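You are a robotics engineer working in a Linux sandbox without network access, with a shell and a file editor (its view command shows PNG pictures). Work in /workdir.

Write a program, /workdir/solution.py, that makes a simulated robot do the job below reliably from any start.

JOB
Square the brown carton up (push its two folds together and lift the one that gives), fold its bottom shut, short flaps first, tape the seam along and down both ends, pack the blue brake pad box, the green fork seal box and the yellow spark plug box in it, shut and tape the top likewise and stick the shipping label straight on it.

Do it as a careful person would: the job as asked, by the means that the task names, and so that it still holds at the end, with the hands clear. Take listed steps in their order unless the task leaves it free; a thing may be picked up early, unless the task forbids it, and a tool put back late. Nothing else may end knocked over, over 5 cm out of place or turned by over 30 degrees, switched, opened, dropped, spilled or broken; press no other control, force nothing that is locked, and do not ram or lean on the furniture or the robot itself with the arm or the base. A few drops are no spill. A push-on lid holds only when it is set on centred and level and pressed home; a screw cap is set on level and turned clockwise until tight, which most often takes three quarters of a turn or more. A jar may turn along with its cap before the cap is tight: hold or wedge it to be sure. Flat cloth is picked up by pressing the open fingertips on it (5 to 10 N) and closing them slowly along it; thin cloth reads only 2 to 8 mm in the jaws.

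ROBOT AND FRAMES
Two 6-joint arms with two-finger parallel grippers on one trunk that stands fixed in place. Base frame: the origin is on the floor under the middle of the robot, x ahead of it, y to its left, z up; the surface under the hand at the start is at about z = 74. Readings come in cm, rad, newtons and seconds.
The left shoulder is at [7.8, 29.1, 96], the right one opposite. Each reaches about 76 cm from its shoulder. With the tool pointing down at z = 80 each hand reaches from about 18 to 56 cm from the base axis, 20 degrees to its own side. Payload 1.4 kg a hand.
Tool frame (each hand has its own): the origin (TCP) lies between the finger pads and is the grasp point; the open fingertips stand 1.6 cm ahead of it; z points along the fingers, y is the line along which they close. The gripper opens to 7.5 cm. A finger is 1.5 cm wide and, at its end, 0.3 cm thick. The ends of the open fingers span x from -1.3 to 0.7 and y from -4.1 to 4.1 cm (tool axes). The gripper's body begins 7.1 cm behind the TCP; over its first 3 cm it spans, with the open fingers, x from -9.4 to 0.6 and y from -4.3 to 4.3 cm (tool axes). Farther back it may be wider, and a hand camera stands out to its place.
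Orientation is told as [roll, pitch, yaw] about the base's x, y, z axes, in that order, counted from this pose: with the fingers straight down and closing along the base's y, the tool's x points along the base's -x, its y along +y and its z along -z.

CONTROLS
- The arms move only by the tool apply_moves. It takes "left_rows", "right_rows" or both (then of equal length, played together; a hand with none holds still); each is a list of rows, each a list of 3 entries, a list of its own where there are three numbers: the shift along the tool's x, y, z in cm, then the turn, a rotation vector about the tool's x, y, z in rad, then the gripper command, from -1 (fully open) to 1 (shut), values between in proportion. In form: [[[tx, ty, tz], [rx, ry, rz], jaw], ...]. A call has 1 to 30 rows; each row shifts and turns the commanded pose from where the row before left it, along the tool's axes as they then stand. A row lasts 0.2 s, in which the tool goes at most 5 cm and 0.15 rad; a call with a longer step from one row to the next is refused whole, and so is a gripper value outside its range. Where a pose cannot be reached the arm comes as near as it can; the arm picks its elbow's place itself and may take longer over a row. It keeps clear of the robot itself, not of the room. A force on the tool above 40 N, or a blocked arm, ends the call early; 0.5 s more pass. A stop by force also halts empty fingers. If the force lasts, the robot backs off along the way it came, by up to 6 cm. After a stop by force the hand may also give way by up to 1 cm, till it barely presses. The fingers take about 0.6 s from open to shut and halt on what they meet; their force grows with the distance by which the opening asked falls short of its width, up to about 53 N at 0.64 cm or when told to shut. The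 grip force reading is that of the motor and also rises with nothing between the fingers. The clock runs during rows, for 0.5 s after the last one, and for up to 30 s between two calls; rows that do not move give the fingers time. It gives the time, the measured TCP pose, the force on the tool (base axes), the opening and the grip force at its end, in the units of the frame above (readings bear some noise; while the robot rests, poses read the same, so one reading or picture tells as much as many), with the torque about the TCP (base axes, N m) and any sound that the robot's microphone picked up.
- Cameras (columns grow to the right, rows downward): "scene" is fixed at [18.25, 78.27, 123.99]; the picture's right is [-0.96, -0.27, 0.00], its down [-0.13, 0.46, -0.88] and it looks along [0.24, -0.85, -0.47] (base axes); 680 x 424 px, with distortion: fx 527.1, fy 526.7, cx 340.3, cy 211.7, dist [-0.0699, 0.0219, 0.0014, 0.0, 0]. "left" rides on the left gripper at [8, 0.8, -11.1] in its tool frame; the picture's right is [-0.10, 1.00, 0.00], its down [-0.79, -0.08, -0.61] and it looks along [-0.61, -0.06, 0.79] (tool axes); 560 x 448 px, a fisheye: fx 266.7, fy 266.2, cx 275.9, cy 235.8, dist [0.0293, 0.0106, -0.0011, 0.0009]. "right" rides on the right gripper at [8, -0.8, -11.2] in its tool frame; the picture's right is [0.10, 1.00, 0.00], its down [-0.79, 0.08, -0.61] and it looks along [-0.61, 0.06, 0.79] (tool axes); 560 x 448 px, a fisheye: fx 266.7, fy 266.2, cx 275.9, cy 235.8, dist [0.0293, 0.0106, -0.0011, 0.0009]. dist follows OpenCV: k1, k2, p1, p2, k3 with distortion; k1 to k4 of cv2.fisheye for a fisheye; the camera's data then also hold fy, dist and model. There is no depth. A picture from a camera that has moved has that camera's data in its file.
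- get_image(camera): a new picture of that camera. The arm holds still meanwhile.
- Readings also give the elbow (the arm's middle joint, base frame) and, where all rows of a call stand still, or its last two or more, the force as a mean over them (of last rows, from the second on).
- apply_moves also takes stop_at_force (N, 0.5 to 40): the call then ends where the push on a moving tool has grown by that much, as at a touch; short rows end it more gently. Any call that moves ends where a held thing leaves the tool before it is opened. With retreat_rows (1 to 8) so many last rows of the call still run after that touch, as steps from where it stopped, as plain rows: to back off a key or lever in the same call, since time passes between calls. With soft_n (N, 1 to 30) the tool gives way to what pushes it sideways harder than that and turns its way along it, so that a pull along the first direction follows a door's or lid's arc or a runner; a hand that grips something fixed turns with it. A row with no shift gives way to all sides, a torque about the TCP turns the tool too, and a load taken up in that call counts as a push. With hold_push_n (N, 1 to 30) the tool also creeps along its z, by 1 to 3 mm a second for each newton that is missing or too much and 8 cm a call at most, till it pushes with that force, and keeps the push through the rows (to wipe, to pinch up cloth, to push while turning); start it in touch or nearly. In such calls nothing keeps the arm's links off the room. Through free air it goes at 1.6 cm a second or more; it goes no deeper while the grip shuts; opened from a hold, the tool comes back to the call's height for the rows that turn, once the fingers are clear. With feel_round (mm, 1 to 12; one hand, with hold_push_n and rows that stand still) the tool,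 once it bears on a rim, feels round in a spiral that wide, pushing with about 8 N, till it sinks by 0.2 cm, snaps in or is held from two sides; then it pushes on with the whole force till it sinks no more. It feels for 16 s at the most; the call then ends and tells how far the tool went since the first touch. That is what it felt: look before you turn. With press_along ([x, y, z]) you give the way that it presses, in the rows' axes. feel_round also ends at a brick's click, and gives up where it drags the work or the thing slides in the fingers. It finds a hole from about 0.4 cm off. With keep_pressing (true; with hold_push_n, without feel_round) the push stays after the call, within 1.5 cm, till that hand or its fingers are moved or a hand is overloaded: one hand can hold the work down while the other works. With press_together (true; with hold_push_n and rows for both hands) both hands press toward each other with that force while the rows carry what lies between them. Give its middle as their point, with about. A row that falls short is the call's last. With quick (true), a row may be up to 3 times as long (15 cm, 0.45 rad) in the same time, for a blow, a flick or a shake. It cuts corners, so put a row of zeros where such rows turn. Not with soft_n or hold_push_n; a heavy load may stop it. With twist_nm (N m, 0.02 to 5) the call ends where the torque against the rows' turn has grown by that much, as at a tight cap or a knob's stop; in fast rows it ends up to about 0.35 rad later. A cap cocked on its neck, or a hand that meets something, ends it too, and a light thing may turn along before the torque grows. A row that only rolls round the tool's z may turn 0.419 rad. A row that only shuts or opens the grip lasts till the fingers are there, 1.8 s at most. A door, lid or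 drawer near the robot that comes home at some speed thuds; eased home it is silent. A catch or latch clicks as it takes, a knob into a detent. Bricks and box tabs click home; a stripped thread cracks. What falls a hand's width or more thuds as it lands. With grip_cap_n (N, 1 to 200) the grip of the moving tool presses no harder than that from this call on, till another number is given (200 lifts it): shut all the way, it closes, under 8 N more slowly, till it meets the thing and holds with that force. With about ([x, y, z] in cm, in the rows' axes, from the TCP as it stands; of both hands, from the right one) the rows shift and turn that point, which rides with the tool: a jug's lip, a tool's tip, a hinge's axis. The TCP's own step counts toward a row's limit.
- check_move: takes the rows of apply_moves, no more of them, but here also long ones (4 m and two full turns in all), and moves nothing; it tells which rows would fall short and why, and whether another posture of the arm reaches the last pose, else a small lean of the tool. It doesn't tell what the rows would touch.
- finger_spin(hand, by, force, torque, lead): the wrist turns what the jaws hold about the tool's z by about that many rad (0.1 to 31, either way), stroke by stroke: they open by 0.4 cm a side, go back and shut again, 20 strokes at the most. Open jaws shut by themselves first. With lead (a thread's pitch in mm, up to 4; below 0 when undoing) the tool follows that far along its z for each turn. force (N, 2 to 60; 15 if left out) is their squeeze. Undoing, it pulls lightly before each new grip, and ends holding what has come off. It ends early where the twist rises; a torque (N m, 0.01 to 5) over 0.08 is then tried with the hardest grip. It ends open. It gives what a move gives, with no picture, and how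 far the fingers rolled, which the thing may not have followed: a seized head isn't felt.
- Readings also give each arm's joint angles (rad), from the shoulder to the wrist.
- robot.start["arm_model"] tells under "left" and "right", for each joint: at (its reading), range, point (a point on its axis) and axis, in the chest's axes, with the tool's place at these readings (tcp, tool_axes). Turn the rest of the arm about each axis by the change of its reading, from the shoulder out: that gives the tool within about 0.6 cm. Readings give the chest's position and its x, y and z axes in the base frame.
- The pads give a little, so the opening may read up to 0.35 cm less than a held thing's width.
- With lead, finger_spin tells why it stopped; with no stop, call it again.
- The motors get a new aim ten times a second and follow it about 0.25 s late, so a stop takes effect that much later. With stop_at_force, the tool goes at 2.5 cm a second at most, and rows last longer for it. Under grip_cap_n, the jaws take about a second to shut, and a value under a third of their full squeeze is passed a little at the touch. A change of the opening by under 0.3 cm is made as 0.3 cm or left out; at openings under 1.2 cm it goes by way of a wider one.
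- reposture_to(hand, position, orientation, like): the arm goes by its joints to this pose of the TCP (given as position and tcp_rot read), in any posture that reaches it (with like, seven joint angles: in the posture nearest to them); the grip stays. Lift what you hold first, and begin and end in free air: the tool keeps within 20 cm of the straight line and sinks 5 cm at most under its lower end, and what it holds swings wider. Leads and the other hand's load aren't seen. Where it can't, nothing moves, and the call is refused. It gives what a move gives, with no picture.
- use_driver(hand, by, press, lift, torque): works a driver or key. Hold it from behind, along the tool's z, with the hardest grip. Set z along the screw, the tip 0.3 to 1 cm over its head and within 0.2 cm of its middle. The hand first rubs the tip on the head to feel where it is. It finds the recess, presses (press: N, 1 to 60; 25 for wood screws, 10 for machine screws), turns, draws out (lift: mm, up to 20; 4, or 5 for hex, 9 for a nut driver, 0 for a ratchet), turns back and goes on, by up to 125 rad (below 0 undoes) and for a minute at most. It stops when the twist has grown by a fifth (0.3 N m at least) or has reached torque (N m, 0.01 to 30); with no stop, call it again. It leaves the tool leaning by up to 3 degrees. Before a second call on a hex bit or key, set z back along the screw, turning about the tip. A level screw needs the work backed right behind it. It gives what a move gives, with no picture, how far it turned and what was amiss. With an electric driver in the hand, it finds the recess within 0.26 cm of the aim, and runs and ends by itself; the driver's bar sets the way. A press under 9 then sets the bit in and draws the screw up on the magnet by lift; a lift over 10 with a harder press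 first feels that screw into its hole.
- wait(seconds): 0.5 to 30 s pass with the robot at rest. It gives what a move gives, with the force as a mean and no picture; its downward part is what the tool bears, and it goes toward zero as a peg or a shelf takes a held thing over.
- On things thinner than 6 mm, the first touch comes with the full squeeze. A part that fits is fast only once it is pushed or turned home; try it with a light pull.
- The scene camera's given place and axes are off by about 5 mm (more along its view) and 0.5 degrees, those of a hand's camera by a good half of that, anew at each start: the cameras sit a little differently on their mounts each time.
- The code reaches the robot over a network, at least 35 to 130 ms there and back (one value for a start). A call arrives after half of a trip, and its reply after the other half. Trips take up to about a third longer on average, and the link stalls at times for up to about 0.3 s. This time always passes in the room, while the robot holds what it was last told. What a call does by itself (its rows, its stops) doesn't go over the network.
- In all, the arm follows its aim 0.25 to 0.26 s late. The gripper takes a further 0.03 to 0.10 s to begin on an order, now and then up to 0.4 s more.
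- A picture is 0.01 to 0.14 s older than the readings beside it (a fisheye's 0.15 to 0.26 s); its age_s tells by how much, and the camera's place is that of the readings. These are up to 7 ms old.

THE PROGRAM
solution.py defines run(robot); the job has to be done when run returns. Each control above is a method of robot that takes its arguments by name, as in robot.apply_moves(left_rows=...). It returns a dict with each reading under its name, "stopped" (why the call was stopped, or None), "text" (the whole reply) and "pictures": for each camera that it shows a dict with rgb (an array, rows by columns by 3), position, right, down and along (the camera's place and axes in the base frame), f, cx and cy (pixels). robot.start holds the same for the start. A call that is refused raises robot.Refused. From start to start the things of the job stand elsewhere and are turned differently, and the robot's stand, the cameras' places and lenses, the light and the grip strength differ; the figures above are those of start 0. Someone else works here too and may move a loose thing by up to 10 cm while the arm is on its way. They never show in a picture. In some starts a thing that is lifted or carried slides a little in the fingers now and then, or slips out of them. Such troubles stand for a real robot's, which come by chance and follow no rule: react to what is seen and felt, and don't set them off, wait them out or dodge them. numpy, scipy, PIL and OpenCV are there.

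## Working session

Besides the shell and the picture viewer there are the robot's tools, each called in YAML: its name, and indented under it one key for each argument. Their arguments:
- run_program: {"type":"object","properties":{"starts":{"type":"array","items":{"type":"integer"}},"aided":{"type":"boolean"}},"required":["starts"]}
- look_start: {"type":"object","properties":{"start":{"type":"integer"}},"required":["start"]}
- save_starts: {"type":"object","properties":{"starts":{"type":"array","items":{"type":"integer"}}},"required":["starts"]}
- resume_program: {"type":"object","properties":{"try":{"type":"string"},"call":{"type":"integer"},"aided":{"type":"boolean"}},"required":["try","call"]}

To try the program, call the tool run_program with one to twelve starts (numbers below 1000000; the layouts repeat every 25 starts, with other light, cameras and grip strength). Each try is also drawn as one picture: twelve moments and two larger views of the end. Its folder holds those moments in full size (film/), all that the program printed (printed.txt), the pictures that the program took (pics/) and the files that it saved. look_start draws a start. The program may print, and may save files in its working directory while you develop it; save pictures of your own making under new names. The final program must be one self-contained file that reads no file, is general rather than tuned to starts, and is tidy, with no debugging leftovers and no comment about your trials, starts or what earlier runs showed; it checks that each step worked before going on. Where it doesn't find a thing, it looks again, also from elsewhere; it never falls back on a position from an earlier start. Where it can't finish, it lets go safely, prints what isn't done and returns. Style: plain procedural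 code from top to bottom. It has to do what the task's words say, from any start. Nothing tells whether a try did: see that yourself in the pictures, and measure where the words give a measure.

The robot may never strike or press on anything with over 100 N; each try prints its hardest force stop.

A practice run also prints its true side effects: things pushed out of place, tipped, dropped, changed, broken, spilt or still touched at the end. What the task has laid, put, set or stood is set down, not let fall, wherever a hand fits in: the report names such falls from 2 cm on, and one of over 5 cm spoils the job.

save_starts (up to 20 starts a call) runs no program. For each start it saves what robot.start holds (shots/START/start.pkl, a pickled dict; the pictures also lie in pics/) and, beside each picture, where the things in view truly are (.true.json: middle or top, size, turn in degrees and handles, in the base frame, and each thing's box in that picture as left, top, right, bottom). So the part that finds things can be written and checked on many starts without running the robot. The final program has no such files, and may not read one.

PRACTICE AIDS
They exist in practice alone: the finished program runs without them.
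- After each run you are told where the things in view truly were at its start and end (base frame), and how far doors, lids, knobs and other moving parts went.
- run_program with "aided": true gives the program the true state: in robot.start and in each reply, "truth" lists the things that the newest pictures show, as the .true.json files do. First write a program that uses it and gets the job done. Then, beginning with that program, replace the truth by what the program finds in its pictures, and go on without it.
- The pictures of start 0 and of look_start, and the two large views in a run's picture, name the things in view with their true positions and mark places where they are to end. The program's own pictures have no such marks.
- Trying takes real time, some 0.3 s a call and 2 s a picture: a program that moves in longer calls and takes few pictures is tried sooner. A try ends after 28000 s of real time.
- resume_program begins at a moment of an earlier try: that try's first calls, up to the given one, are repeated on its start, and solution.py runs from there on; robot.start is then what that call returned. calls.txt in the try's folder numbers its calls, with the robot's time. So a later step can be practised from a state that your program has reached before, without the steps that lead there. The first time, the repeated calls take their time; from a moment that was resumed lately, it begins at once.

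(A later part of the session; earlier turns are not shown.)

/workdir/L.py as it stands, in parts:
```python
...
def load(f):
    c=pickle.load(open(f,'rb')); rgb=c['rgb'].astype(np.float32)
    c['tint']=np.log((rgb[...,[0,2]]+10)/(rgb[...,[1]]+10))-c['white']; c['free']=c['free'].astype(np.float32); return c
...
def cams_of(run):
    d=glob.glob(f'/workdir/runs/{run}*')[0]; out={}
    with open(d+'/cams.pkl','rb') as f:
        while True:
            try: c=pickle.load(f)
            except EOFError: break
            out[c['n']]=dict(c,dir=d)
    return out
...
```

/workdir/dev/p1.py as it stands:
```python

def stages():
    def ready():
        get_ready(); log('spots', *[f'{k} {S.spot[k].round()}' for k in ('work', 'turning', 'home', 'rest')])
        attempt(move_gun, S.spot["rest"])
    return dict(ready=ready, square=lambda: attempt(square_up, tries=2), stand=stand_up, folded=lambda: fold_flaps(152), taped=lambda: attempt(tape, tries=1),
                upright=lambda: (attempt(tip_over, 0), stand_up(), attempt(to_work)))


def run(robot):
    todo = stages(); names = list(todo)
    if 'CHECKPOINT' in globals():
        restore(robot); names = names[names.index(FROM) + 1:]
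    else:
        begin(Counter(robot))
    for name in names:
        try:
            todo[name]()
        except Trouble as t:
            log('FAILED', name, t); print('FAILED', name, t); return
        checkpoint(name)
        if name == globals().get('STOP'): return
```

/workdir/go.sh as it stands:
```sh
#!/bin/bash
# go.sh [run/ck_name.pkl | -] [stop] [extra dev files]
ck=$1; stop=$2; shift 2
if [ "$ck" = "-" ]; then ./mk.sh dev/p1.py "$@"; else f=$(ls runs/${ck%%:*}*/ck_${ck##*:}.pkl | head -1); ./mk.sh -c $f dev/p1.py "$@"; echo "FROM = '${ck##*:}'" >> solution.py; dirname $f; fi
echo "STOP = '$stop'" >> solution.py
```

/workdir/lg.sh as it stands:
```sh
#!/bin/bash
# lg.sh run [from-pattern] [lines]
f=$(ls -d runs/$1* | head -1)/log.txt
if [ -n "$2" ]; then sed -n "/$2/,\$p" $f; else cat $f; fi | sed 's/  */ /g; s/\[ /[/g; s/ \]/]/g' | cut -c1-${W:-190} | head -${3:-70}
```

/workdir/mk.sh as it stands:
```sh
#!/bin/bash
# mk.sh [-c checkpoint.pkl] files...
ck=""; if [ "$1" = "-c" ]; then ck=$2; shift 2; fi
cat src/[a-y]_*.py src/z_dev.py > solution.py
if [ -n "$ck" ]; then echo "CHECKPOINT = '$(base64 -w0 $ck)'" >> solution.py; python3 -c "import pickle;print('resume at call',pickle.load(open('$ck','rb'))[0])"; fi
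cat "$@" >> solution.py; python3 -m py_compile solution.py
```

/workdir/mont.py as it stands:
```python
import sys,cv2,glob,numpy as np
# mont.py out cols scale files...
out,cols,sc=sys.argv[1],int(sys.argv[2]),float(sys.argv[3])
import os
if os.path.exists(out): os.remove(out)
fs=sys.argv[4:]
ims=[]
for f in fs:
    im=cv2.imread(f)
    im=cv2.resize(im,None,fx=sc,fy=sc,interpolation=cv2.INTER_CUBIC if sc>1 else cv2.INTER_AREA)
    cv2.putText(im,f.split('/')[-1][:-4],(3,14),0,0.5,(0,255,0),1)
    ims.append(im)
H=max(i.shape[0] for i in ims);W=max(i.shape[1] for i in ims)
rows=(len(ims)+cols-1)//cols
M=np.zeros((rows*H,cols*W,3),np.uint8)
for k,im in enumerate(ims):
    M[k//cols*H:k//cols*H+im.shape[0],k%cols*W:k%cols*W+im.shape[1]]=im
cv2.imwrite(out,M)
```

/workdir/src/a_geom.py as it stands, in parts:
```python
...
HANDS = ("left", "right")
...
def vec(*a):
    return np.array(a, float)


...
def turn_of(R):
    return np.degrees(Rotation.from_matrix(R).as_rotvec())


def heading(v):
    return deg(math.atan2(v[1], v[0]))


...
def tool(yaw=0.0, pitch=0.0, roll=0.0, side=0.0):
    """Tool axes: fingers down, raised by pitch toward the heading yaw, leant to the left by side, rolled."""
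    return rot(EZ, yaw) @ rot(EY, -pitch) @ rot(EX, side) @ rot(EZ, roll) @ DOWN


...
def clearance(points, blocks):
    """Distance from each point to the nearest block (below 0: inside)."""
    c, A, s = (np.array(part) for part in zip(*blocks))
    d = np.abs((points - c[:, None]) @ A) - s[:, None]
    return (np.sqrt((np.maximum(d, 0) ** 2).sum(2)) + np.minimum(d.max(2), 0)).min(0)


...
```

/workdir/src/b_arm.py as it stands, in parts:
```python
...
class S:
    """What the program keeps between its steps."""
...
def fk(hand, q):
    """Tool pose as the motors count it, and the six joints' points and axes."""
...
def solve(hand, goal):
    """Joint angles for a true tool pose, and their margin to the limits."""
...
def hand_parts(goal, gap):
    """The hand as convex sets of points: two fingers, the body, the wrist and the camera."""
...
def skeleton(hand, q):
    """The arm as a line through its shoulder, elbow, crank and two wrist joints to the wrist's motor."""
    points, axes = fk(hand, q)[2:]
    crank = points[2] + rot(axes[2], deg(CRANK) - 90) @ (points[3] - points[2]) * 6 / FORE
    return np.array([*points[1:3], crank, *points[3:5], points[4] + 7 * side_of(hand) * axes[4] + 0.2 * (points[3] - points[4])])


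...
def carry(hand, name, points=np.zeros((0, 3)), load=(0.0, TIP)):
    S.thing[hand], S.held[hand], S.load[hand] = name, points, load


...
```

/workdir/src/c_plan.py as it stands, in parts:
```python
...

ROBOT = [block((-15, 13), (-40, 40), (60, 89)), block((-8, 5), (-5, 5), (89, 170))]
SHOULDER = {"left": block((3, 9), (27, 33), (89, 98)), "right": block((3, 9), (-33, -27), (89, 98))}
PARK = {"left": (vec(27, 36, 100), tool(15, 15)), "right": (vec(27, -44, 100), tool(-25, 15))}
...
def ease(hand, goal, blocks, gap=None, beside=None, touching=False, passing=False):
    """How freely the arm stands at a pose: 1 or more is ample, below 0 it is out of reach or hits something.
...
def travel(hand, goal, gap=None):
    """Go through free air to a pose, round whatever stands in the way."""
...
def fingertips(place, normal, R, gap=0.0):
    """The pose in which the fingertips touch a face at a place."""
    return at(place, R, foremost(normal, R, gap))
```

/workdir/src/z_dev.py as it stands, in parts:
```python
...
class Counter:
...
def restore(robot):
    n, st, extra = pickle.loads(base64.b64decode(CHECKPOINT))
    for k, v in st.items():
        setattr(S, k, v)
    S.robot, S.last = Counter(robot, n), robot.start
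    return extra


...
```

resume_program:
  try: "083_start1"
  call: 432
  aided: true

```text
start 1: the program ran to its end; ended at 919 s after 65 calls; force stops 0; side effects: none; picture: runs/084_start1/film.png
truly, at the start (base frame, cm): brown carton middle [48.0, -12.0, 74.2], turned -90.0 degrees; blue brake pad box middle [46.6, 25.2, 75.8], turned -9.0 degrees; brown carton inside top [43.5, -12.0, 81.8], turned -90.0 degrees; green fork seal box middle [43.9, 10.5, 75.7], turned -10.0 degrees; yellow spark plug box middle [45.8, 17.7, 75.7], turned -8.0 degrees; shipping label middle [59.9, 13.0, 81.5], turned -90.0 degrees; brown carton left bottom flap middle [39.5, -8.5, 74.8], turned to 0.0 degrees (shut 90.0, open 0.0); brown carton front bottom flap middle [39.1, -12.0, 74.2], turned to 0.0 degrees (shut 90.0, open 0.0); brown carton left wall middle [48.0, -8.5, 74.8], turned to 2.0 degrees (shut 90.0, open 0.0); brown carton back bottom flap middle [39.1, -27.0, 75.1], turned to 0.0 degrees (shut 90.0, open 0.0); brown carton right bottom flap middle [39.5, -30.5, 74.4], turned to -0.0 degrees (shut 90.0, open 0.0); brown carton back wall middle [48.0, -27.0, 75.1], turned to 178.0 degrees (shut 90.0, open 0.0); brown carton left top flap middle [56.5, -8.5, 74.8], turned to 0.0 degrees (shut 90.0, open 0.0); brown carton front top flap middle [56.9, -12.0, 74.2], turned to 0.0 degrees (shut 90.0, open 0.0); brown carton right wall middle [48.0, -30.5, 74.4], turned to 2.0 degrees (shut 90.0, open 0.0); brown carton back top flap middle [56.9, -27.0, 75.1], turned to 0.0 degrees (shut 90.0, open 0.0)
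truly, at the end (base frame, cm): brown carton middle [40.4, -25.4, 86.6], turned -55.0 degrees; blue brake pad box middle [46.6, 25.2, 75.8], turned -9.0 degrees; brown carton inside top [46.7, -20.9, 91.1], turned -55.0 degrees; green fork seal box middle [43.9, 10.5, 75.7], turned -10.0 degrees; yellow spark plug box middle [45.8, 17.7, 75.7], turned -8.0 degrees; shipping label middle [59.9, 13.0, 81.5], turned -90.0 degrees; brown carton left bottom flap middle [42.4, -15.1, 91.0], turned to 94.2 degrees (shut 90.0, open 0.0); brown carton left wall middle [40.3, -12.0, 86.6], turned to 88.6 degrees (shut 90.0, open 0.0); brown carton front bottom flap middle [43.5, -23.2, 91.7], turned to 90.3 degrees (shut 90.0, open 0.0); brown carton left top flap middle [40.3, -12.0, 78.2], turned to -0.0 degrees (shut 90.0, open 0.0); brown carton back bottom flap middle [50.0, -19.0, 91.7], turned to 90.4 degrees (shut 90.0, open 0.0); brown carton front top flap middle [40.5, -25.4, 77.8], turned to 0.6 degrees (shut 90.0, open 0.0); brown carton back wall middle [53.1, -16.8, 86.6], turned to 91.4 degrees (shut 90.0, open 0.0); brown carton right bottom flap middle [51.1, -27.0, 91.1], turned to 93.3 degrees (shut 90.0, open 0.0); brown carton back top flap middle [53.1, -16.8, 77.8], turned to 0.7 degrees (shut 90.0, open 0.0); brown carton right wall middle [53.3, -30.2, 86.6], turned to 88.6 degrees (shut 90.0, open 0.0)
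truly, parts that move: brown carton left bottom flap turns from 90 (shut) to 0 (open) degrees: 0 at the start, 0 to 94.2 on the way, 94.2 at the end; brown carton front bottom flap turns from 90 (shut) to 0 (open) degrees: 0 at the start, 0 to 90.5 on the way, 90.3 at the end; brown carton left wall turns from 90 (shut) to 0 (open) degrees: 2 at the start, 2 to 88.7 on the way, 88.6 at the end; brown carton back bottom flap turns from 90 (shut) to 0 (open) degrees: 0 at the start, 0 to 90.5 on the way, 90.4 at the end; brown carton right bottom flap turns from 90 (shut) to 0 (open) degrees: -0 at the start, -0 to 93.3 on the way, 93.3 at the end; brown carton back wall turns from 90 (shut) to 0 (open) degrees: 178 at the start, 91.3 to 178 on the way, 91.4 at the end; brown carton left top flap turns from 90 (shut) to 0 (open) degrees: 0 at the start, 0 to 0 on the way, -0 at the end; brown carton front top flap turns from 90 (shut) to 0 (open) degrees: 0 at the start, 0 to 0.7 on the way, 0.6 at the end
FAILED upright an arm fell short of its way
```

```bash
cd /workdir && W=150 ./lg.sh 084; sed -n 150,270p src/c_see.py
```

```text
== tip_over 0
carton [-0.1 -0.04 0.05 90.54] [0.84 0.58 0.82] [0.97 0.95 0.99] err [-0.08 -0.41 0.] spread 0.06 sq 88.6
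decide clamp the carton [70. -10. 0. 25.] 1.0
decide clamp the carton [61.59 -1.31 -22.57 24.75] 1.0
 !! 439 ['4.1/10', '0.3/0'] left hand out of reach, approached as far as the arm can: row 20 (row 20: the arm would meet the robot's body; short by 0.
TROUBLE an arm fell short of its way
== tip_over 0
carton [0.01 -0.02 0.12 90.62] [0.83 0.58 0.87] [0.97 0.96 0.99] err [-0.06 -0.43 0.] spread 0.06 sq 88.6
decide clamp the carton [70. -10. 0. 25.] 1.0
decide clamp the carton [61.98 -1.58 -22.57 23.85] 1.0
 !! 455 ['4.1/10', '0.5/1'] left hand out of reach, approached as far as the arm can: row 21 (row 21: the arm would meet the robot's body; short by 0.
TROUBLE an arm fell short of its way
== tip_over 0
carton [0. 0.01 0.03 90.65] [0.84 0.58 0.89] [0.97 0.97 1.] err [-0.06 -0.42 0.] spread 0.06 sq 88.6
decide clamp the carton [70. -10. 0. 25.] 1.0
decide clamp the carton [61.59 -1.31 -22.57 24.75] 1.0
 !! 471 ['4.3/10', '0.5/1'] left hand out of reach, approached as far as the arm can: row 21 (row 21: the arm would meet the robot's body; short by 1.
TROUBLE an arm fell short of its way
== tip_over 0
carton [-0.03 0.03 -0. 90.66] [0.84 0.58 0.88] [0.97 0.96 0.99] err [-0.09 -0.4 0.] spread 0.06 sq 88.6
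decide clamp the carton [70. -10. 0. 25.] 1.0
decide clamp the carton [61.59 -1.31 -22.57 24.75] 1.0
 !! 488 ['6.7/13', '0.5/1'] left hand out of reach, approached as far as the arm can: row 23 (row 23: the arm would meet the robot's body; short by 0.
TROUBLE an arm fell short of its way
FAILED upright an arm fell short of its way
    return c[k] + np.einsum("nij,nj->ni", A[k], u * s[k]), A[k, :, i]


def outline(cam, blocks, points, tangents, hiding=()):
    """Which edge points lie on the blocks' visible outline, with their pixels and outward normals."""
    px = project(cam, points)
    n = unit((project(cam, points + 0.05 * tangents) - px)[:, ::-1] * (1, -1) + 1e-9)
    toward = points - cam["position"]
    i = np.flatnonzero((sample(cam["free"], px) > 0.9) & (unit(toward) @ cam["axes"][:, 2] > 0.2)
                       & (depth(cam["position"], unit(toward), hiding) > norm(toward, axis=1)))
    hit = [np.isfinite(depth(cam["position"], rays(cam, px[i] + k * n[i]), blocks)) for k in (-2.5, -0.08, 0.08, 2.5)]
    way = 1 * (hit[0] & hit[1] & ~hit[2] & ~hit[3]) - 1 * (~hit[0] & ~hit[1] & hit[2] & hit[3])
    i, way = i[way != 0], way[way != 0]
    return i, px[i], n[i] * way[:, None]


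def find_steps(cam, field, px, n, reach):
    """How far along the normals the field falls most, and by how much."""
    s = np.arange(-reach - 3, reach + 3.01, 0.5)
    spots = px[:, None] + s[None, :, None] * n[:, None]
    along = (n[:, ::-1] * (1, -1))[:, None]
    profile = sum(sample(field, spots + k * along) for k in (-1, 0, 1)) / 3
    fall = cv2.filter2D(profile, -1, np.float32([[1, 2, 3, 3, 2, 0, -2, -3, -3, -2, -1]]) / 11) * (sample(cam["free"], spots) > 0.9)
    fall, s = fall[:, 5:-5], s[5:-5]
    k = (fall * (1 - 0.3 * (s / reach) ** 2))[:, 1:-1].argmax(1) + 1
    a, b, c = (fall[np.arange(len(k)), k + d] for d in (-1, 0, 1))
    return s[k] + 0.5 * np.clip((c - a) / (2 * np.maximum(2 * b - a - c, 1e-6)), -1, 1), b


def fit(build, x, prior, spread, fields, reaches=(12, 12, 7, 4, 3, 3), step=1.2, hiding=()):
    """Fit build(x) = (blocks, pictures) to the outlines in the fields. Gives x, and each picture's share of outline met."""
    x, spread = np.array(x, float), np.asarray(spread, float)
    samples = edge_samples(build(x)[0], step)
    for reach in reaches:
        blocks, cams = build(x)
        points, tangents = edge_points(blocks, samples)
        found, shares = [], []
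        for cam, field in zip(cams, fields):
            i, px, n = outline(cam, blocks, points, tangents, hiding)
            off, height = find_steps(cam, field, px, n, reach) if len(i) else (np.zeros(0), np.zeros(0))
            good = height > 0.25
            found.append((i[good], px[good], n[good], off[good]))
            shares.append(np.sum(good & (np.abs(off) < 1.6)) / max(len(i), 12))
        slopes = []
        for d in np.diag(spread * 1e-3):
            blocks, cams = build(x + d)
            points = edge_points(blocks, samples)[0]
            slopes.append(np.concatenate([((project(cam, points[i]) - px) * n).sum(1) for cam, (i, px, n, _) in zip(cams, found)]) / 1e-3)
        J, off = np.array(slopes).T, np.concatenate([f[3] for f in found])
        dx, scale = np.zeros(len(x)), max(0.8, reach / 3)
        for _ in range(4):
            w = 1 / (1 + ((off - J @ dx) / scale) ** 2) ** 2 / scale**2
            dx = np.linalg.solve(J.T @ (w[:, None] * J) + np.eye(len(x)), J.T @ (w * off) + (prior - x) / spread)
        x = x + dx * spread
    return x, np.array(shares)


def plan_view(cams, fields, z, box=(15, 85, -85, 50), cell=0.5):
    """The fields seen from above on a level plane: the grid's x and y, their mean and where anything was seen."""
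    X, Y = np.meshgrid(np.arange(*box[:2], cell), np.arange(*box[2:], cell), indexing="ij")
    points = np.column_stack([X.ravel(), Y.ravel(), np.full(X.size, z)])
    total, seen = np.zeros(X.size), np.zeros(X.size)
    for cam, field in zip(cams, fields):
        px = project(cam, points)
        w = sample(cam["free"], px) * (unit(points - cam["position"]) @ cam["axes"][:, 2] > 0.2)
        total, seen = total + w * sample(field, px), seen + w
    return X, Y, (total / np.maximum(seen, 1e-3)).reshape(X.shape), seen.reshape(X.shape) > 0.5


def best_rectangle(view, size, yaws, rim=2.0):
    """Middle, heading and score (1: perfect) of the rectangle that is most like the field inside and least round it."""
    X, Y, value, seen = view
    cell, evidence = X[1, 0] - X[0, 0], np.where(seen, 2 * value - 1, 0).astype(np.float32)
    r = int((norm(size) / 2 + rim) / cell) + 1
    u, v = np.mgrid[-r:r + 1, -r:r + 1] * cell
    best = (-np.inf,)
    for yaw in yaws:
        out = np.maximum(np.abs(u * cos(yaw) + v * sin(yaw)) - size[0] / 2, np.abs(v * cos(yaw) - u * sin(yaw)) - size[1] / 2)
        kernel = 1.0 * (out < 0) - 1.0 * ((out > 0) & (out < rim))
        score = cv2.filter2D(evidence, -1, np.float32(kernel / np.abs(kernel).sum()), borderType=cv2.BORDER_CONSTANT)
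        k = np.unravel_index(score.argmax(), score.shape)
        best = max(best, (score[k], X[k], Y[k], yaw))
    return vec(*best[1:]), best[0]


# ---------------------------------------------------------------- the carton

LONG, WIDE, BOARD, FLAP = 22.0, 15.0, 0.35, 7.5


def panels(place, square, bottom=(0, 0, 0, 0), top=(0, 0, 0, 0)):
    """Blocks of the front, left, back and right wall, each followed by its bottom and its top flap.
    The carton's x runs from its bottom to its top, its y along the front wall, its z toward the back wall."""
    lean = WIDE * vec(0, -cos(square), sin(square))
    a, b = (LONG * EY - lean) / 2, (-LONG * EY - lean) / 2
    ring, out = [b, a, a + lean, b + lean, b], []
    for i in range(4):
        along = unit(ring[i + 1] - ring[i])
        inward = vec(0, -along[2], along[1])
        middle = (ring[i] + ring[i + 1] - BOARD * inward) / 2
        half, hinge = (WIDE / 2, 4.7) if i % 2 else (LONG / 2, 5.1)
        out.append((middle, np.column_stack([EX, along, inward]), vec(hinge, half, BOARD / 2)))
        for end, angle in ((-1, bottom[i]), (1, top[i])):
            u, n = end * EX * cos(angle) + inward * sin(angle), end * inward * cos(angle) - EX * sin(angle)
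            out.append((middle + end * hinge * EX + u * FLAP / 2, np.column_stack([u, along, n]), vec(FLAP / 2, half - 0.3, BOARD / 2)))
    return [(place[0] + place[1] @ c, place[1] @ A, s) for c, A, s in out]


def resting(place, shape):
    """The pose lowered or raised onto the bench."""
    return shifted(place, EZ * (TABLE - min(c[2] - np.abs(A[2]) @ s for c, A, s in panels(place, *shape))))


def lying(x, y, yaw, square):
    """The carton's pose when it lies on its front wall, whose middle is at x, y."""
    R = rot(EZ, yaw)
    return vec(x, y, TABLE + BOARD) + R @ vec(0, -cos(square), sin(square)) * WIDE / 2, R
```

```bash
cd /workdir && grep -m1 '!!' runs/084*/log.txt; cat > /tmp/q.py <<'E'
exec(open('L.py').read())
np.set_printoptions(precision=1,suppress=True)
cs=cams_of('084'); m=cs[0]
for k,v in m['state'].items(): setattr(S,k,v)
for h in HANDS: carry(h,None); S.gap[h]=7.5
print(S.spot)
out=S.place[1][:,1]
R=tool(heading(out)-90,70,0,-25)
g=fingertips(S.place[0]+out*14.3+vec(0,0,0),out,R,7.5)
q=solve('left',g)[0]; print(g[0],q); print(skeleton('left',q))
for p in hand_parts(g,7.5): print(p.min(0),p.max(0))
print(ease('left',g,ROBOT,7.5))
E
python3 /tmp/q.py; python3 mont.py /tmp/m.png 3 0.8 runs/084*/film/0[2-4]*.png
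```

```text
   !! 439 ['4.1/10', '0.3/0'] left hand out of reach, approached as far as the arm can: row 20 (row 20: the arm would meet the robot's body; short by 0.7 cm and 0.035 rad)Traceback (most recent call last):
  File "/tmp/q.py", line 3, in <module>
    cs=cams_of('084'); m=cs[0]
                         ~~^^^
KeyError: 0
```

View /tmp/m.png

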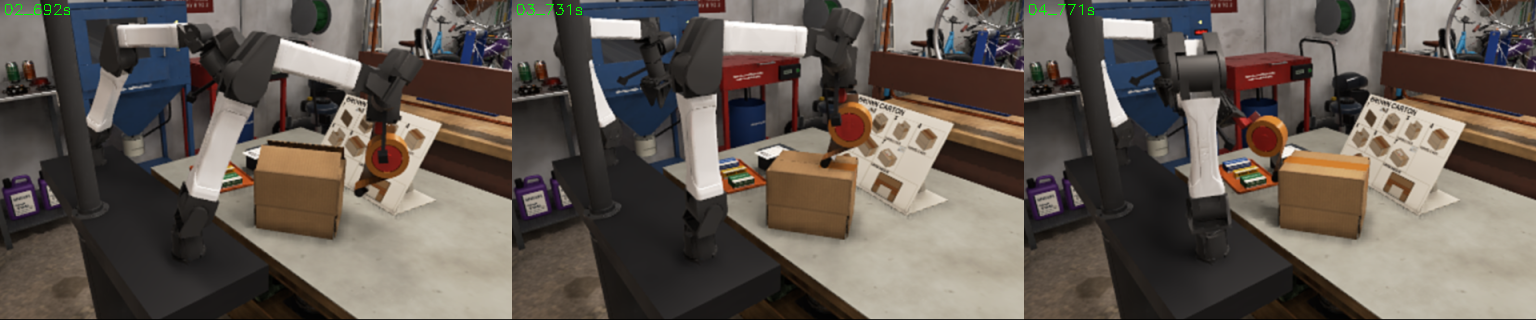

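```bash
cd /workdir && cat L.py | head -50; sed -i "s/m=cs\[0\]/m=list(cs.values())[0]/" /tmp/q.py; python3 /tmp/q.py
```

```text
import glob, json
for _f in sorted(glob.glob('/workdir/src/*.py')): exec(compile(open(_f).read(), _f, 'exec'))
def log(*a): print(*a)
def load(f):
    c=pickle.load(open(f,'rb')); rgb=c['rgb'].astype(np.float32)
    c['tint']=np.log((rgb[...,[0,2]]+10)/(rgb[...,[1]]+10))-c['white']; c['free']=c['free'].astype(np.float32); return c
def draw(c,blocks,col=(0,255,0),im=None,k=2):
    if im is None: im=cv2.resize(c['rgb'][:,:,::-1],None,fx=k,fy=k,interpolation=cv2.INTER_CUBIC)
    P,T=edge_points(blocks,edge_samples(blocks,0.4))
    i,px,n=outline(c,blocks,P,T)
    for p in px: cv2.circle(im,tuple(np.round((p+0.5)*k-0.5).astype(int)),1,col,-1)
    return im
def cams_of(run):
    d=glob.glob(f'/workdir/runs/{run}*')[0]; out={}
    with open(d+'/cams.pkl','rb') as f:
        while True:
            try: c=pickle.load(f)
            except EOFError: break
            out[c['n']]=dict(c,dir=d)
    return out
def full(c):
    import os
    c=dict(c); rgb=cv2.imdecode(c['png'],1); c['rgb']=rgb; rgb=rgb.astype(np.float32)
    c['tint']=np.log((rgb[...,[0,2]]+10)/(rgb[...,[1]]+10))-c['white']; c['free']=np.unpackbits(c['free']).reshape(rgb.shape[:2]).astype(np.float32)
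    for k,v in c['state'].items(): setattr(S,k,v)
    return c
{'blue': array([ 46.5,  24.6, 169.8]), 'green': array([ 43.7,   9.8, 165.3]), 'yellow': array([ 45.8,  17.1, 170.8]), 'label': array([59.3, 12.4, -0.4]), 'gun': array([ 55.5, -57.3,  28.6]), 'work': array([ 46., -23., 125.]), 'turning': array([ 44., -18.,  92.]), 'home': array([ 64.8, -63.5, -20.8]), 'rest': array([ 55.5, -57.3,  28.6])}
[36.2 -6.1 86.3] [1.2 0.6 1.9 0.  2.7 1. ]
[[  6.8  28.2  96. ]
 [ 12.5  14.5 117.9]
 [ 14.4  10.1 121.5]
 [ 20.1  -3.4 101.8]
 [ 21.7  -7.3  95.7]
 [ 23.6 -11.8 101. ]]
[28.5 -3.6 84.7] [37.2  0.6 95.3]
[ 30.5 -13.4  85.8] [38.8 -9.2 96.8]
[ 25.6 -12.4  87.3] [33.1 -0.7 99. ]
[ 17.7 -11.6  90.3] [29.4 -3.2 99.8]
[ 20.1 -12.4  79.2] [25.4 -5.6 92.2]
1.5
```

```bash
cd /workdir && cat > dev/e39.py <<'E'

def run(robot):
    restore(robot)
    travel('right', PARK['right']); travel('left', (vec(38, 5, 100), tool(0, 40)))
    def rel(a, b):
        return [(a[1].T @ (b[0] - a[0])).tolist(), np.radians(turn_of(a[1].T @ b[1])).tolist(), -1]
    out = []
    for yaw, pitch, roll, side in ((35, 70, 0, -25), (0, 70, 0, -25), (0, 45, 0, 0), (0, 70, 90, 0), (0, 20, 0, 0), (0, 0, 90, 0), (-40, 70, 0, 0), (0, 90, 0, 0)):
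        for y in (-12, -6, 2, 12, 24):
            for z in (78, 86, 96, 108):
                goals = [(vec(x, y, z), tool(yaw, pitch, roll, side)) for x in range(44, 16, -1)]
                sol = [solve('left', g) for g in goals]
                ok = [i for i, s in enumerate(sol) if s[1] > 0.02]
                if len(ok) < 3: continue
                n = next((k for k in range(1, len(ok)) if ok[k] != ok[k - 1] + 1), len(ok)); ok = ok[:n]
                cmds = [fk('left', sol[i][0])[:2] for i in ok]
                rows = [rel(a, b) for a, b in zip([S.cmd['left']] + cmds, cmds)]
                try: text = robot.check_move(left_rows=rows)['text']
                except robot.Refused as e: text = 'refused'
                m = re.search(r'row (\d+): ([^;)]*)', text)
                out.append((yaw, pitch, roll, side, y, z, [sol[i][0] for i in ok], int(m.group(1)) - 1 if m else None, m.group(2) if m else text[:30]))
    pickle.dump(out, open('probe.pkl', 'wb'))
E
./go.sh 083:taped upright dev/e39.py
```

```text
resume at call 432
runs/083_start1
```

resume_program:
  try: "083_start1"
  call: 432
  aided: true

```text
start 1: the program ran to its end; ended at 821 s after 126 calls; force stops 0; side effects: none; picture: runs/085_start1/film.png
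truly, at the start (base frame, cm): brown carton middle [48.0, -12.0, 74.2], turned -90.0 degrees; blue brake pad box middle [46.6, 25.2, 75.8], turned -9.0 degrees; brown carton inside top [43.5, -12.0, 81.8], turned -90.0 degrees; green fork seal box middle [43.9, 10.5, 75.7], turned -10.0 degrees; yellow spark plug box middle [45.8, 17.7, 75.7], turned -8.0 degrees; shipping label middle [59.9, 13.0, 81.5], turned -90.0 degrees; brown carton left bottom flap middle [39.5, -8.5, 74.8], turned to 0.0 degrees (shut 90.0, open 0.0); brown carton front bottom flap middle [39.1, -12.0, 74.2], turned to 0.0 degrees (shut 90.0, open 0.0); brown carton left wall middle [48.0, -8.5, 74.8], turned to 2.0 degrees (shut 90.0, open 0.0); brown carton back bottom flap middle [39.1, -27.0, 75.1], turned to 0.0 degrees (shut 90.0, open 0.0); brown carton right bottom flap middle [39.5, -30.5, 74.4], turned to -0.0 degrees (shut 90.0, open 0.0); brown carton back wall middle [48.0, -27.0, 75.1], turned to 178.0 degrees (shut 90.0, open 0.0); brown carton left top flap middle [56.5, -8.5, 74.8], turned to 0.0 degrees (shut 90.0, open 0.0); brown carton front top flap middle [56.9, -12.0, 74.2], turned to 0.0 degrees (shut 90.0, open 0.0); brown carton right wall middle [48.0, -30.5, 74.4], turned to 2.0 degrees (shut 90.0, open 0.0); brown carton back top flap middle [56.9, -27.0, 75.1], turned to 0.0 degrees (shut 90.0, open 0.0)
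truly, at the end (base frame, cm): brown carton middle [40.4, -25.4, 86.6], turned -55.0 degrees; blue brake pad box middle [46.6, 25.2, 75.8], turned -9.0 degrees; brown carton inside top [46.7, -20.9, 91.1], turned -55.0 degrees; green fork seal box middle [43.9, 10.5, 75.7], turned -10.0 degrees; yellow spark plug box middle [45.8, 17.7, 75.7], turned -8.0 degrees; shipping label middle [59.9, 13.0, 81.5], turned -90.0 degrees; brown carton left wall middle [40.3, -12.0, 86.6], turned to 88.6 degrees (shut 90.0, open 0.0); brown carton left bottom flap middle [42.4, -15.1, 91.0], turned to 94.2 degrees (shut 90.0, open 0.0); brown carton front bottom flap middle [43.5, -23.2, 91.7], turned to 90.3 degrees (shut 90.0, open 0.0); brown carton left top flap middle [40.3, -12.0, 78.2], turned to -0.0 degrees (shut 90.0, open 0.0); brown carton back bottom flap middle [50.0, -19.0, 91.7], turned to 90.4 degrees (shut 90.0, open 0.0); orange spares tray middle [45.4, 17.8, 74.7], turned -99.0 degrees; brown carton back wall middle [53.1, -16.8, 86.6], turned to 91.4 degrees (shut 90.0, open 0.0); brown carton right bottom flap middle [51.1, -27.0, 91.1], turned to 93.3 degrees (shut 90.0, open 0.0); red tape gun middle [40.5, -59.4, 76.9], turned 28.0 degrees; brown carton front top flap middle [40.5, -25.4, 77.8], turned to 0.6 degrees (shut 90.0, open 0.0)
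truly, parts that move: brown carton left bottom flap turns from 90 (shut) to 0 (open) degrees: 0 at the start, 0 to 94.2 on the way, 94.2 at the end; brown carton front bottom flap turns from 90 (shut) to 0 (open) degrees: 0 at the start, 0 to 90.3 on the way, 90.3 at the end; brown carton left wall turns from 90 (shut) to 0 (open) degrees: 2 at the start, 2 to 88.6 on the way, 88.6 at the end; brown carton back bottom flap turns from 90 (shut) to 0 (open) degrees: 0 at the start, 0 to 90.4 on the way, 90.4 at the end; brown carton right bottom flap turns from 90 (shut) to 0 (open) degrees: -0 at the start, -0 to 93.3 on the way, 93.3 at the end; brown carton back wall turns from 90 (shut) to 0 (open) degrees: 178 at the start, 91.4 to 178 on the way, 91.4 at the end; brown carton left top flap turns from 90 (shut) to 0 (open) degrees: 0 at the start, 0 to 0 on the way, -0 at the end; brown carton front top flap turns from 90 (shut) to 0 (open) degrees: 0 at the start, 0 to 0.6 on the way, 0.6 at the end
```

```bash
cd /workdir && cat > /tmp/q.py <<'E'
exec(open('L.py').read())
np.set_printoptions(precision=1,suppress=True)
out=pickle.load(open(glob.glob('runs/085*/probe.pkl')[0],'rb'))
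import collections
print(collections.Counter(o[-1] for o in out))
for o in out:
    if o[7] is None or 'body' not in o[8]: continue
    q=o[6][o[7]]; g=fk('left',q)[:2]; P=hand_parts(g,7.5); sk=skeleton('left',q)
    allp=np.vstack(P); lab=sum([[i]*len(p) for i,p in enumerate(P)],[])
    d=clearance(allp,ROBOT); i=d.argmin(); arm=np.vstack([np.linspace(a,b,8) for a,b in zip(sk,sk[1:])]); da=clearance(arm,ROBOT); 
    da[:8]=99; j=da.argmin()
    print(o[:6],'row',o[7],'hand %.1f'%d[i],lab[i],allp[i],'arm %.1f'%(da[j]-4),j//8,arm[j], 'sh %.1f'%clearance(allp,[SHOULDER['left']]).min())
E
python3 /tmp/q.py
```

```text
Counter({'every row is in reach': 82, "the arm would meet the robot's body": 42})
(35, 70, 0, -25, -12, 78) row 11 hand 1.2 3 [ 14.2 -11.   85.3] arm 1.2 3 [ 18.2 -12.3  89.5] sh 36.9
(35, 70, 0, -25, -12, 86) row 13 hand 1.7 4 [ 14.7 -12.6  80.2] arm 2.9 1 [ 11.7   6.8 118.7] sh 36.0
(35, 70, 0, -25, -6, 78) row 11 hand 1.3 3 [14.3 -5.  85.3] arm 1.1 3 [18.1 -6.1 89.4] sh 31.9
(35, 70, 0, -25, -6, 86) row 13 hand 1.7 4 [14.7 -6.6 80.2] arm 3.4 3 [16.5 -7.  95.5] sh 30.7
(35, 70, 0, -25, 2, 78) row 11 hand 1.3 3 [14.3  3.  85.3] arm 0.8 3 [17.7  2.7 90. ] sh 24.1
(35, 70, 0, -25, 2, 86) row 13 hand 1.7 4 [14.7  1.4 80.2] arm 3.4 3 [16.6  1.  95.5] sh 23.7
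(35, 70, 0, -25, 12, 78) row 11 hand 1.3 3 [14.3 13.  85.3] arm -0.2 3 [16.3 14.3 90.9] sh 14.9
(35, 70, 0, -25, 12, 86) row 13 hand 1.7 4 [14.7 11.4 80.2] arm 3.4 3 [16.6 11.  95.5] sh 14.1
(0, 70, 0, -25, -12, 78) row 12 hand 1.5 3 [14.5 -6.  85.9] arm 0.1 2 [16.8  1.7 90.6] sh 28.9
(0, 70, 0, -25, -12, 86) row 14 hand 1.0 4 [14.  -7.4 80.7] arm 3.8 3 [17.3 -4.5 95.5] sh 28.2
(0, 70, 0, -25, -6, 78) row 12 hand 1.5 3 [14.5  0.  85.9] arm -0.3 2 [16.4  7.6 90.5] sh 23.2
(0, 70, 0, -25, -6, 86) row 14 hand 1.0 4 [14.  -1.4 80.7] arm 3.8 3 [17.3  1.5 95.5] sh 22.3
(0, 70, 0, -25, 2, 78) row 10 hand 3.5 3 [16.5  8.  85.9] arm 0.3 2 [17.1 15.  90.1] sh 17.2
(0, 70, 0, -25, 2, 86) row 14 hand 1.0 4 [14.   6.6 80.7] arm 3.8 3 [17.4  9.5 95.5] sh 14.8
(0, 70, 0, -25, 24, 96) row 19 hand 0.6 4 [12.2 27.  89.6] arm 8.1 1 [-17.4  25.  100.9] sh 0.1
(0, 45, 0, 0, -12, 78) row 12 hand 1.8 4 [ 14.8 -13.2  80.2] arm 6.5 1 [ 14.7   9.  115. ] sh 36.9
(0, 45, 0, 0, -6, 78) row 12 hand 1.8 4 [14.8 -7.2 80.2] arm 7.0 3 [23.2 -5.6 93. ] sh 31.2
(0, 45, 0, 0, 2, 78) row 12 hand 1.8 4 [14.8  0.8 80.2] arm 7.0 3 [23.3  2.4 93. ] sh 23.8
(0, 45, 0, 0, 12, 78) row 12 hand 1.8 4 [14.8 10.8 80.3] arm 7.0 3 [22.9 12.8 93.8] sh 15.4
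(0, 45, 0, 0, 24, 78) row 12 hand 1.7 4 [14.7 22.7 80.3] arm 6.4 3 [20.6 25.3 96.1] sh 10.2
(0, 45, 0, 0, 24, 86) row 19 hand -2.5 4 [10.5 22.8 85.7] arm 8.6 3 [ 16.5  24.4 101. ] sh 0.4
(0, 45, 0, 0, 24, 96) row 18 hand 6.7 4 [11.6 22.8 95.7] arm 18.5 3 [ 17.7  24.4 111. ] sh 0.6
(0, 70, 90, 0, 2, 78) row 4 hand 7.4 3 [20.4  3.9 81.9] arm 3.3 2 [20.3 11.7 87.7] sh 21.7
(0, 20, 0, 0, -12, 78) row 13 hand 1.3 4 [ 14.3 -13.2  87.2] arm 8.3 1 [ 16.3  10.  112.6] sh 36.1
(0, 20, 0, 0, -6, 78) row 15 hand 1.3 4 [14.3 -7.2 87.2] arm 9.7 1 [ 16.8  12.1 117.9] sh 30.2
(0, 20, 0, 0, 2, 78) row 15 hand 1.3 4 [14.3  0.8 87.2] arm 11.7 3 [27.4  2.4 95.2] sh 22.4
(0, 20, 0, 0, 12, 78) row 15 hand 1.3 4 [14.3 10.7 87.3] arm 11.7 3 [27.4 12.4 95.2] sh 13.0
(0, 20, 0, 0, 24, 78) row 15 hand 1.3 4 [14.3 22.7 87.4] arm 11.7 3 [27.5 24.4 95.2] sh 5.6
(0, 20, 0, 0, 24, 86) row 19 hand 2.9 4 [11.6 22.8 91.9] arm 13.7 3 [ 23.6  24.4 103.2] sh 1.6
(0, 0, 90, 0, 24, 78) row 22 hand 2.2 0 [15.2 24.1 84.8] arm 6.7 3 [22.  28.8 94.8] sh 7.7
(0, 0, 90, 0, 24, 86) row 24 hand 2.1 0 [15.1 24.1 87.2] arm 11.6 3 [ 20.2  28.8 102.8] sh 4.7
(-40, 70, 0, 0, -12, 78) row 16 hand -0.8 3 [12.2 -2.3 86.2] arm -1.3 3 [15.2  3.  90.6] sh 25.9
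(-40, 70, 0, 0, -12, 86) row 16 hand 1.1 4 [14.1 -2.3 80.9] arm 4.1 3 [17.2 -2.5 96. ] sh 25.8
(-40, 70, 0, 0, -6, 78) row 16 hand -0.7 3 [12.3  3.7 86.2] arm -1.6 3 [14.8  8.9 90.6] sh 20.2
(-40, 70, 0, 0, -6, 86) row 16 hand 1.1 4 [14.1  3.7 80.9] arm 4.2 3 [17.2  3.5 96. ] sh 20.1
(-40, 70, 0, 0, 2, 86) row 16 hand 1.1 4 [14.1 11.7 80.9] arm 4.2 3 [17.2 11.5 96. ] sh 13.0
(-40, 70, 0, 0, 12, 96) row 25 hand 0.7 4 [ 8.1 19.5 89.7] arm 11.5 4 [  8.9  20.  113.1] sh 1.8
(-40, 70, 0, 0, 24, 96) row 23 hand 0.7 4 [ 9.7 31.3 89.7] arm 8.0 1 [-11.7  16.4 112.5] sh 0.5
(0, 90, 0, 0, -12, 78) row 4 hand 7.1 3 [20.1 -8.5 79.7] arm 2.8 2 [19.7 -3.4 89.7] sh 37.7
(0, 90, 0, 0, -12, 86) row 15 hand -1.4 3 [  9.3 -14.5  87.6] arm -2.3 3 [ 12.2 -11.6  90.7] sh 34.6
(0, 90, 0, 0, -6, 78) row 3 hand 8.1 3 [21.1 -2.5 79.7] arm 3.7 2 [20.7  1.  86.3] sh 32.4
(0, 90, 0, 0, -6, 86) row 15 hand -1.4 3 [ 9.4 -8.5 87.6] arm -2.3 3 [12.3 -5.6 90.7] sh 29.2
```

```bash
cd /workdir && sed -i 's/ROBOT = \[block((-15, 13), (-40, 40), (60, 89))/ROBOT = [block((-15, 15.5), (-40, 40), (60, 89))/' src/c_plan.py && ./go.sh 083:taped upright
```

```text
resume at call 432
runs/083_start1
```

resume_program:
  try: "083_start1"
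  call: 432
  aided: true

```text
start 1: the program ran to its end; ended at 966 s after 97 calls; force stops 0; side effects: none; picture: runs/086_start1/film.png
truly, at the start (base frame, cm): brown carton middle [48.0, -12.0, 74.2], turned -90.0 degrees; blue brake pad box middle [46.6, 25.2, 75.8], turned -9.0 degrees; brown carton inside top [43.5, -12.0, 81.8], turned -90.0 degrees; green fork seal box middle [43.9, 10.5, 75.7], turned -10.0 degrees; yellow spark plug box middle [45.8, 17.7, 75.7], turned -8.0 degrees; shipping label middle [59.9, 13.0, 81.5], turned -90.0 degrees; brown carton left bottom flap middle [39.5, -8.5, 74.8], turned to 0.0 degrees (shut 90.0, open 0.0); brown carton front bottom flap middle [39.1, -12.0, 74.2], turned to 0.0 degrees (shut 90.0, open 0.0); brown carton left wall middle [48.0, -8.5, 74.8], turned to 2.0 degrees (shut 90.0, open 0.0); brown carton back bottom flap middle [39.1, -27.0, 75.1], turned to 0.0 degrees (shut 90.0, open 0.0); brown carton right bottom flap middle [39.5, -30.5, 74.4], turned to -0.0 degrees (shut 90.0, open 0.0); brown carton back wall middle [48.0, -27.0, 75.1], turned to 178.0 degrees (shut 90.0, open 0.0); brown carton left top flap middle [56.5, -8.5, 74.8], turned to 0.0 degrees (shut 90.0, open 0.0); brown carton front top flap middle [56.9, -12.0, 74.2], turned to 0.0 degrees (shut 90.0, open 0.0); brown carton right wall middle [48.0, -30.5, 74.4], turned to 2.0 degrees (shut 90.0, open 0.0); brown carton back top flap middle [56.9, -27.0, 75.1], turned to 0.0 degrees (shut 90.0, open 0.0)
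truly, at the end (base frame, cm): brown carton middle [52.3, -17.9, 79.2], turned -54.0 degrees; blue brake pad box middle [46.6, 25.2, 75.8], turned -9.0 degrees; green fork seal box middle [43.9, 10.5, 75.7], turned -10.0 degrees; yellow spark plug box middle [45.8, 17.7, 75.7], turned -8.0 degrees; shipping label middle [59.9, 13.0, 81.5], turned -90.0 degrees; brown carton back top flap middle [40.0, -27.2, 88.1], turned to 0.7 degrees (shut 90.0, open 0.0); brown carton left top flap middle [39.6, -13.5, 87.7], turned to -0.0 degrees (shut 90.0, open 0.0); brown carton front top flap middle [52.2, -18.0, 88.1], turned to 0.6 degrees (shut 90.0, open 0.0); brown carton back wall middle [40.0, -27.2, 79.2], turned to 91.4 degrees (shut 90.0, open 0.0); brown carton left wall middle [39.6, -13.5, 79.2], turned to 88.6 degrees (shut 90.0, open 0.0); brown carton right top flap middle [52.6, -31.6, 87.7], turned to 1.5 degrees (shut 90.0, open 0.0); brown carton back bottom flap middle [43.1, -25.0, 74.2], turned to 90.3 degrees (shut 90.0, open 0.0); brown carton right wall middle [52.7, -31.6, 79.2], turned to 88.6 degrees (shut 90.0, open 0.0); brown carton right bottom flap middle [50.4, -28.6, 74.6], turned to 90.7 degrees (shut 90.0, open 0.0); orange spares tray middle [45.4, 17.8, 74.7], turned -99.0 degrees; label feeder middle [62.5, 13.0, 77.7], turned -90.0 degrees
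truly, parts that move: brown carton left bottom flap turns from 90 (shut) to 0 (open) degrees: 0 at the start, 0 to 94.2 on the way, 91.3 at the end; brown carton front bottom flap turns from 90 (shut) to 0 (open) degrees: 0 at the start, 0 to 90.3 on the way, 90.3 at the end; brown carton left wall turns from 90 (shut) to 0 (open) degrees: 2 at the start, 2 to 88.6 on the way, 88.6 at the end; brown carton back bottom flap turns from 90 (shut) to 0 (open) degrees: 0 at the start, 0 to 90.4 on the way, 90.3 at the end; brown carton right bottom flap turns from 90 (shut) to 0 (open) degrees: -0 at the start, -0 to 93.3 on the way, 90.7 at the end; brown carton back wall turns from 90 (shut) to 0 (open) degrees: 178 at the start, 91.4 to 178 on the way, 91.4 at the end; brown carton left top flap turns from 90 (shut) to 0 (open) degrees: 0 at the start, 0 to 0 on the way, -0 at the end; brown carton front top flap turns from 90 (shut) to 0 (open) degrees: 0 at the start, 0 to 0.6 on the way, 0.6 at the end
```

```bash
cd /workdir && W=190 ./lg.sh 086
```

```text
== tip_over 0
carton [-0.11 -0.06 0.04 90.55] [0.86 0.58 0.85] [0.97 0.96 0.98] err [-0.1 -0.44 0.] spread 0.06 sq 88.6
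decide clamp the carton [69.19 -10.72 -18.44 38.92] 1.0
decide clamp the carton [61.59 -1.31 -22.57 24.75] 1.0
carton [-0.13 -0.01 0.27 91.06] [0.96 0.62 0.85] [0.97 0.96 0.99] err [-0.23 -0.44 0.] spread 0.04 sq 88.6
clamp #454 [40.4, -25.3, 86.6] -55.0 90 bb=90 fb=90 rb=93 bt=1 lw=89 L[36.2 -11.5 85.7] e[0. -0.4 0.6] F[-5 10 1] g7.2 d3.0/7 R[51.8 -35.8 83.9] e[-0.3 0.2 0.] F[6 -10 -2] g7.4 d3.7/8
force 8.0
half #455 [43.3, -20.8, 96.4] -74.0 165 bb=90 fb=90 rb=92 bt=1 lw=89 L[39.8 -7.3 94.2] e[1.4 -0.1 1.3] F[-4 10 0] g7.4 d3.5/7 R[46. -35.3 89.8] e[-0.2 0.2 -0.3] F[4 -9 -2] g7.4 d4.9/9
turned #456 [44.1, -16.9, 90.3] -88.0 176 bb=90 fb=90 rb=92 bt=1 lw=89 L[43.1 -3.5 84.8] e[0.6 -0. -0.4] F[-5 9 -1] g7.5 d3.3/7 R[42.4 -32.5 86.3] e[-0.1 0.5 0.1] F[-4 -6 -1] g7.4 d3.1/7
down #457 [43.7, -16.9, 89.5] -87.0 180 bb=90 fb=90 rb=92 bt=1 lw=89 L[42.7 -3.5 84.3] e[0.2 -0. 0.1] F[1 7 2] g7.5 d2.6/6 R[42.2 -32.5 85.2] e[-0.3 0.5 0.] F[0 -8 2] g7.4 d3.0/7
free #459 [43.7, -17.0, 89.5] -87.0 180 bb=90 fb=90 rb=92 bt=1 lw=89 L[42.6 -0.4 83.9] e[0.2 0.1 -0.3] F[5 -2 -1] g7.5 d1.3/1 R[42.6 -36.2 85.2] e[-0. -0.2 0.] F[-4 2 0] g7.5 d0.6/1
carton [-0.46 0.34 1.36 91.98] [0.88 0.68 0.79] [0.94 0.99 0.98] err [-0.13 -0.47 0.] spread 0.05 sq 88.6
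== tip_over -1
carton [-0.02 -0.04 -0.15 92.05] [0.88 0.7 0.74] [0.94 0.98 0.99] err [-0.16 -0.55 -0.] spread 0.08 sq 88.6
decide clamp the carton [64.36 -9.51 0.88 26.] 1.0
decide clamp the carton [64.64 -4.37 1.13 23.93] 1.0
carton [0.12 0.12 -0.95 91.03] [0.96 0.35 0.77] [0.94 0.92 0.99] err [-0.04 -0.42 -0.] spread 0.15 sq 88.6
clamp #489 [43.7, -16.8, 89.5] -88.0 180 lb=93 bt=1 lw=89 L[41. -2.9 81.4] e[-0. -0.2 0.3] F[-3 11 3] g7.4 d4.8/9 R[41.8 -32.6 81.] e[-0.3 0.1 -0.2] F[0 -9 2] g7.4 d4.0/10
force 8.000000000000002
half #490 [48.9, -16.7, 91.3] -88.0 146 lb=92 bt=1 lw=89 L[42.1 -3. 85.6] e[0.6 -0.1 0.4] F[-4 10 0] g7.4 d4.8/10 R[42.5 -32.6 85.4] e[-0.1 0.3 0.1] F[-2 -7 0] g7.4 d3.5/9
turned #491 [54.0, -16.8, 84.4] -88.0 111 lb=92 bt=1 lw=89 L[45.1 -3.3 83.1] e[1.9 -0.2 1.] F[-4 9 0] g7.4 d3.7/7 R[45.4 -32.8 83.2] e[1. 0.3 1.] F[-3 -8 2] g7.4 d3.9/8
down #492 [52.2, -16.4, 79.9] -88.0 93 lb=91 bt=1 lw=89 L[43.8 -2.9 81.3] e[0.7 0.1 0.2] F[1 8 2] g7.4 d3.5/7 R[44. -32.4 81.3] e[-0.4 0.7 0.1] F[-2 -8 1] g7.4 d3.2/6
free #494 [51.9, -16.5, 79.2] -87.0 90 lb=91 bt=1 lw=89 L[42.9 -0. 80.9] e[-0.2 0. -0.2] F[5 -2 0] g7.5 d1.3/2 R[44.5 -36.2 81.3] e[0. -0.2 0.] F[-5 1 0] g7.5 d0.7/1
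carton [0.17 0.33 1.32 90.25] [0.81 0.78 0.87] [0.96 0.97 0.98] err [-0.08 -0.62 0.07] spread 0.07 sq 88.6
== to_work
carton [0.01 0.01 -0.07 89.4] [0.87 0.81 0.94] [0.96 0.98 0.98] err [-0.07 -0.61 0.07] spread 0.06 sq 88.6
decide clamp the carton [35. 35. 0. 25.] 1.0
decide clamp the carton [46.52 53.3 -25.04 22.89] 0.99
carton [0.02 0.08 -0.18 89.26] [1. 0.62 0.58] [0.99 0.95 0.98] err [-0.05 -0.53 0.07] spread 0.04 sq 88.6
clamp #517 [52.0, -16.5, 79.2] -87.0 90 bb=90 rb=91 bt=1 lw=89 L[44.1 -2.8 81.7] e[-0.2 -0.3 0.2] F[-4 13 1] g7.4 d4.9/9 R[45.4 -32.5 81.3] e[0. 0.1 0.2] F[2 -10 -2] g7.4 d3.9/8
force 8.000000000000002
half #518 [52.6, -17.7, 80.6] -70.0 91 bb=90 rb=91 bt=1 lw=89 L[41.3 -7.1 83.6] e[0.1 -1.4 1.1] F[-6 10 0] g7.4 d4.9/10 R[50.9 -35. 81.8] e[0.4 -0.7 -0.3] F[1 -5 -1] g7.4 d4.9/13
turned #519 [52.6, -18.3, 80.6] -53.0 93 bb=90 rb=91 bt=1 rt=2 lw=89 L[38.4 -11.5 83.4] e[0.2 -1.4 0.9] F[-6 11 1] g7.4 d4.9/11 R[55.8 -35.5 81.7] e[0.6 -0.5 -0.4] F[1 -4 -1] g7.4 d5.2/14
down #520 [52.3, -18.0, 79.3] -54.0 90 bb=90 rb=91 bt=1 rt=2 lw=89 L[38. -10.8 81.7] e[-0.2 -0.6 0.3] F[-6 7 0] g7.4 d5.0/12 R[55.3 -34.9 81.3] e[0.2 0.1 0.2] F[2 -5 3] g7.4 d5.0/12
free #522 [52.3, -17.9, 79.2] -54.0 90 bb=90 rb=91 bt=1 rt=2 lw=89 L[36.2 -7.8 81.3] e[-0.3 -0.1 -0.2] F[2 -2 -2] g7.5 d1.2/2 R[57.1 -37.6 81.3] e[0.2 -0.2 0.1] F[-6 3 0] g7.5 d0.8/2
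carton [-0.02 -0.15 1.52 89.26] [0.92 0.36 0.8] [0.97 0.96 0.99] err [-0.17 -0.6 0.07] spread 0.08 sq 88.6
checkpoint upright call 529
```

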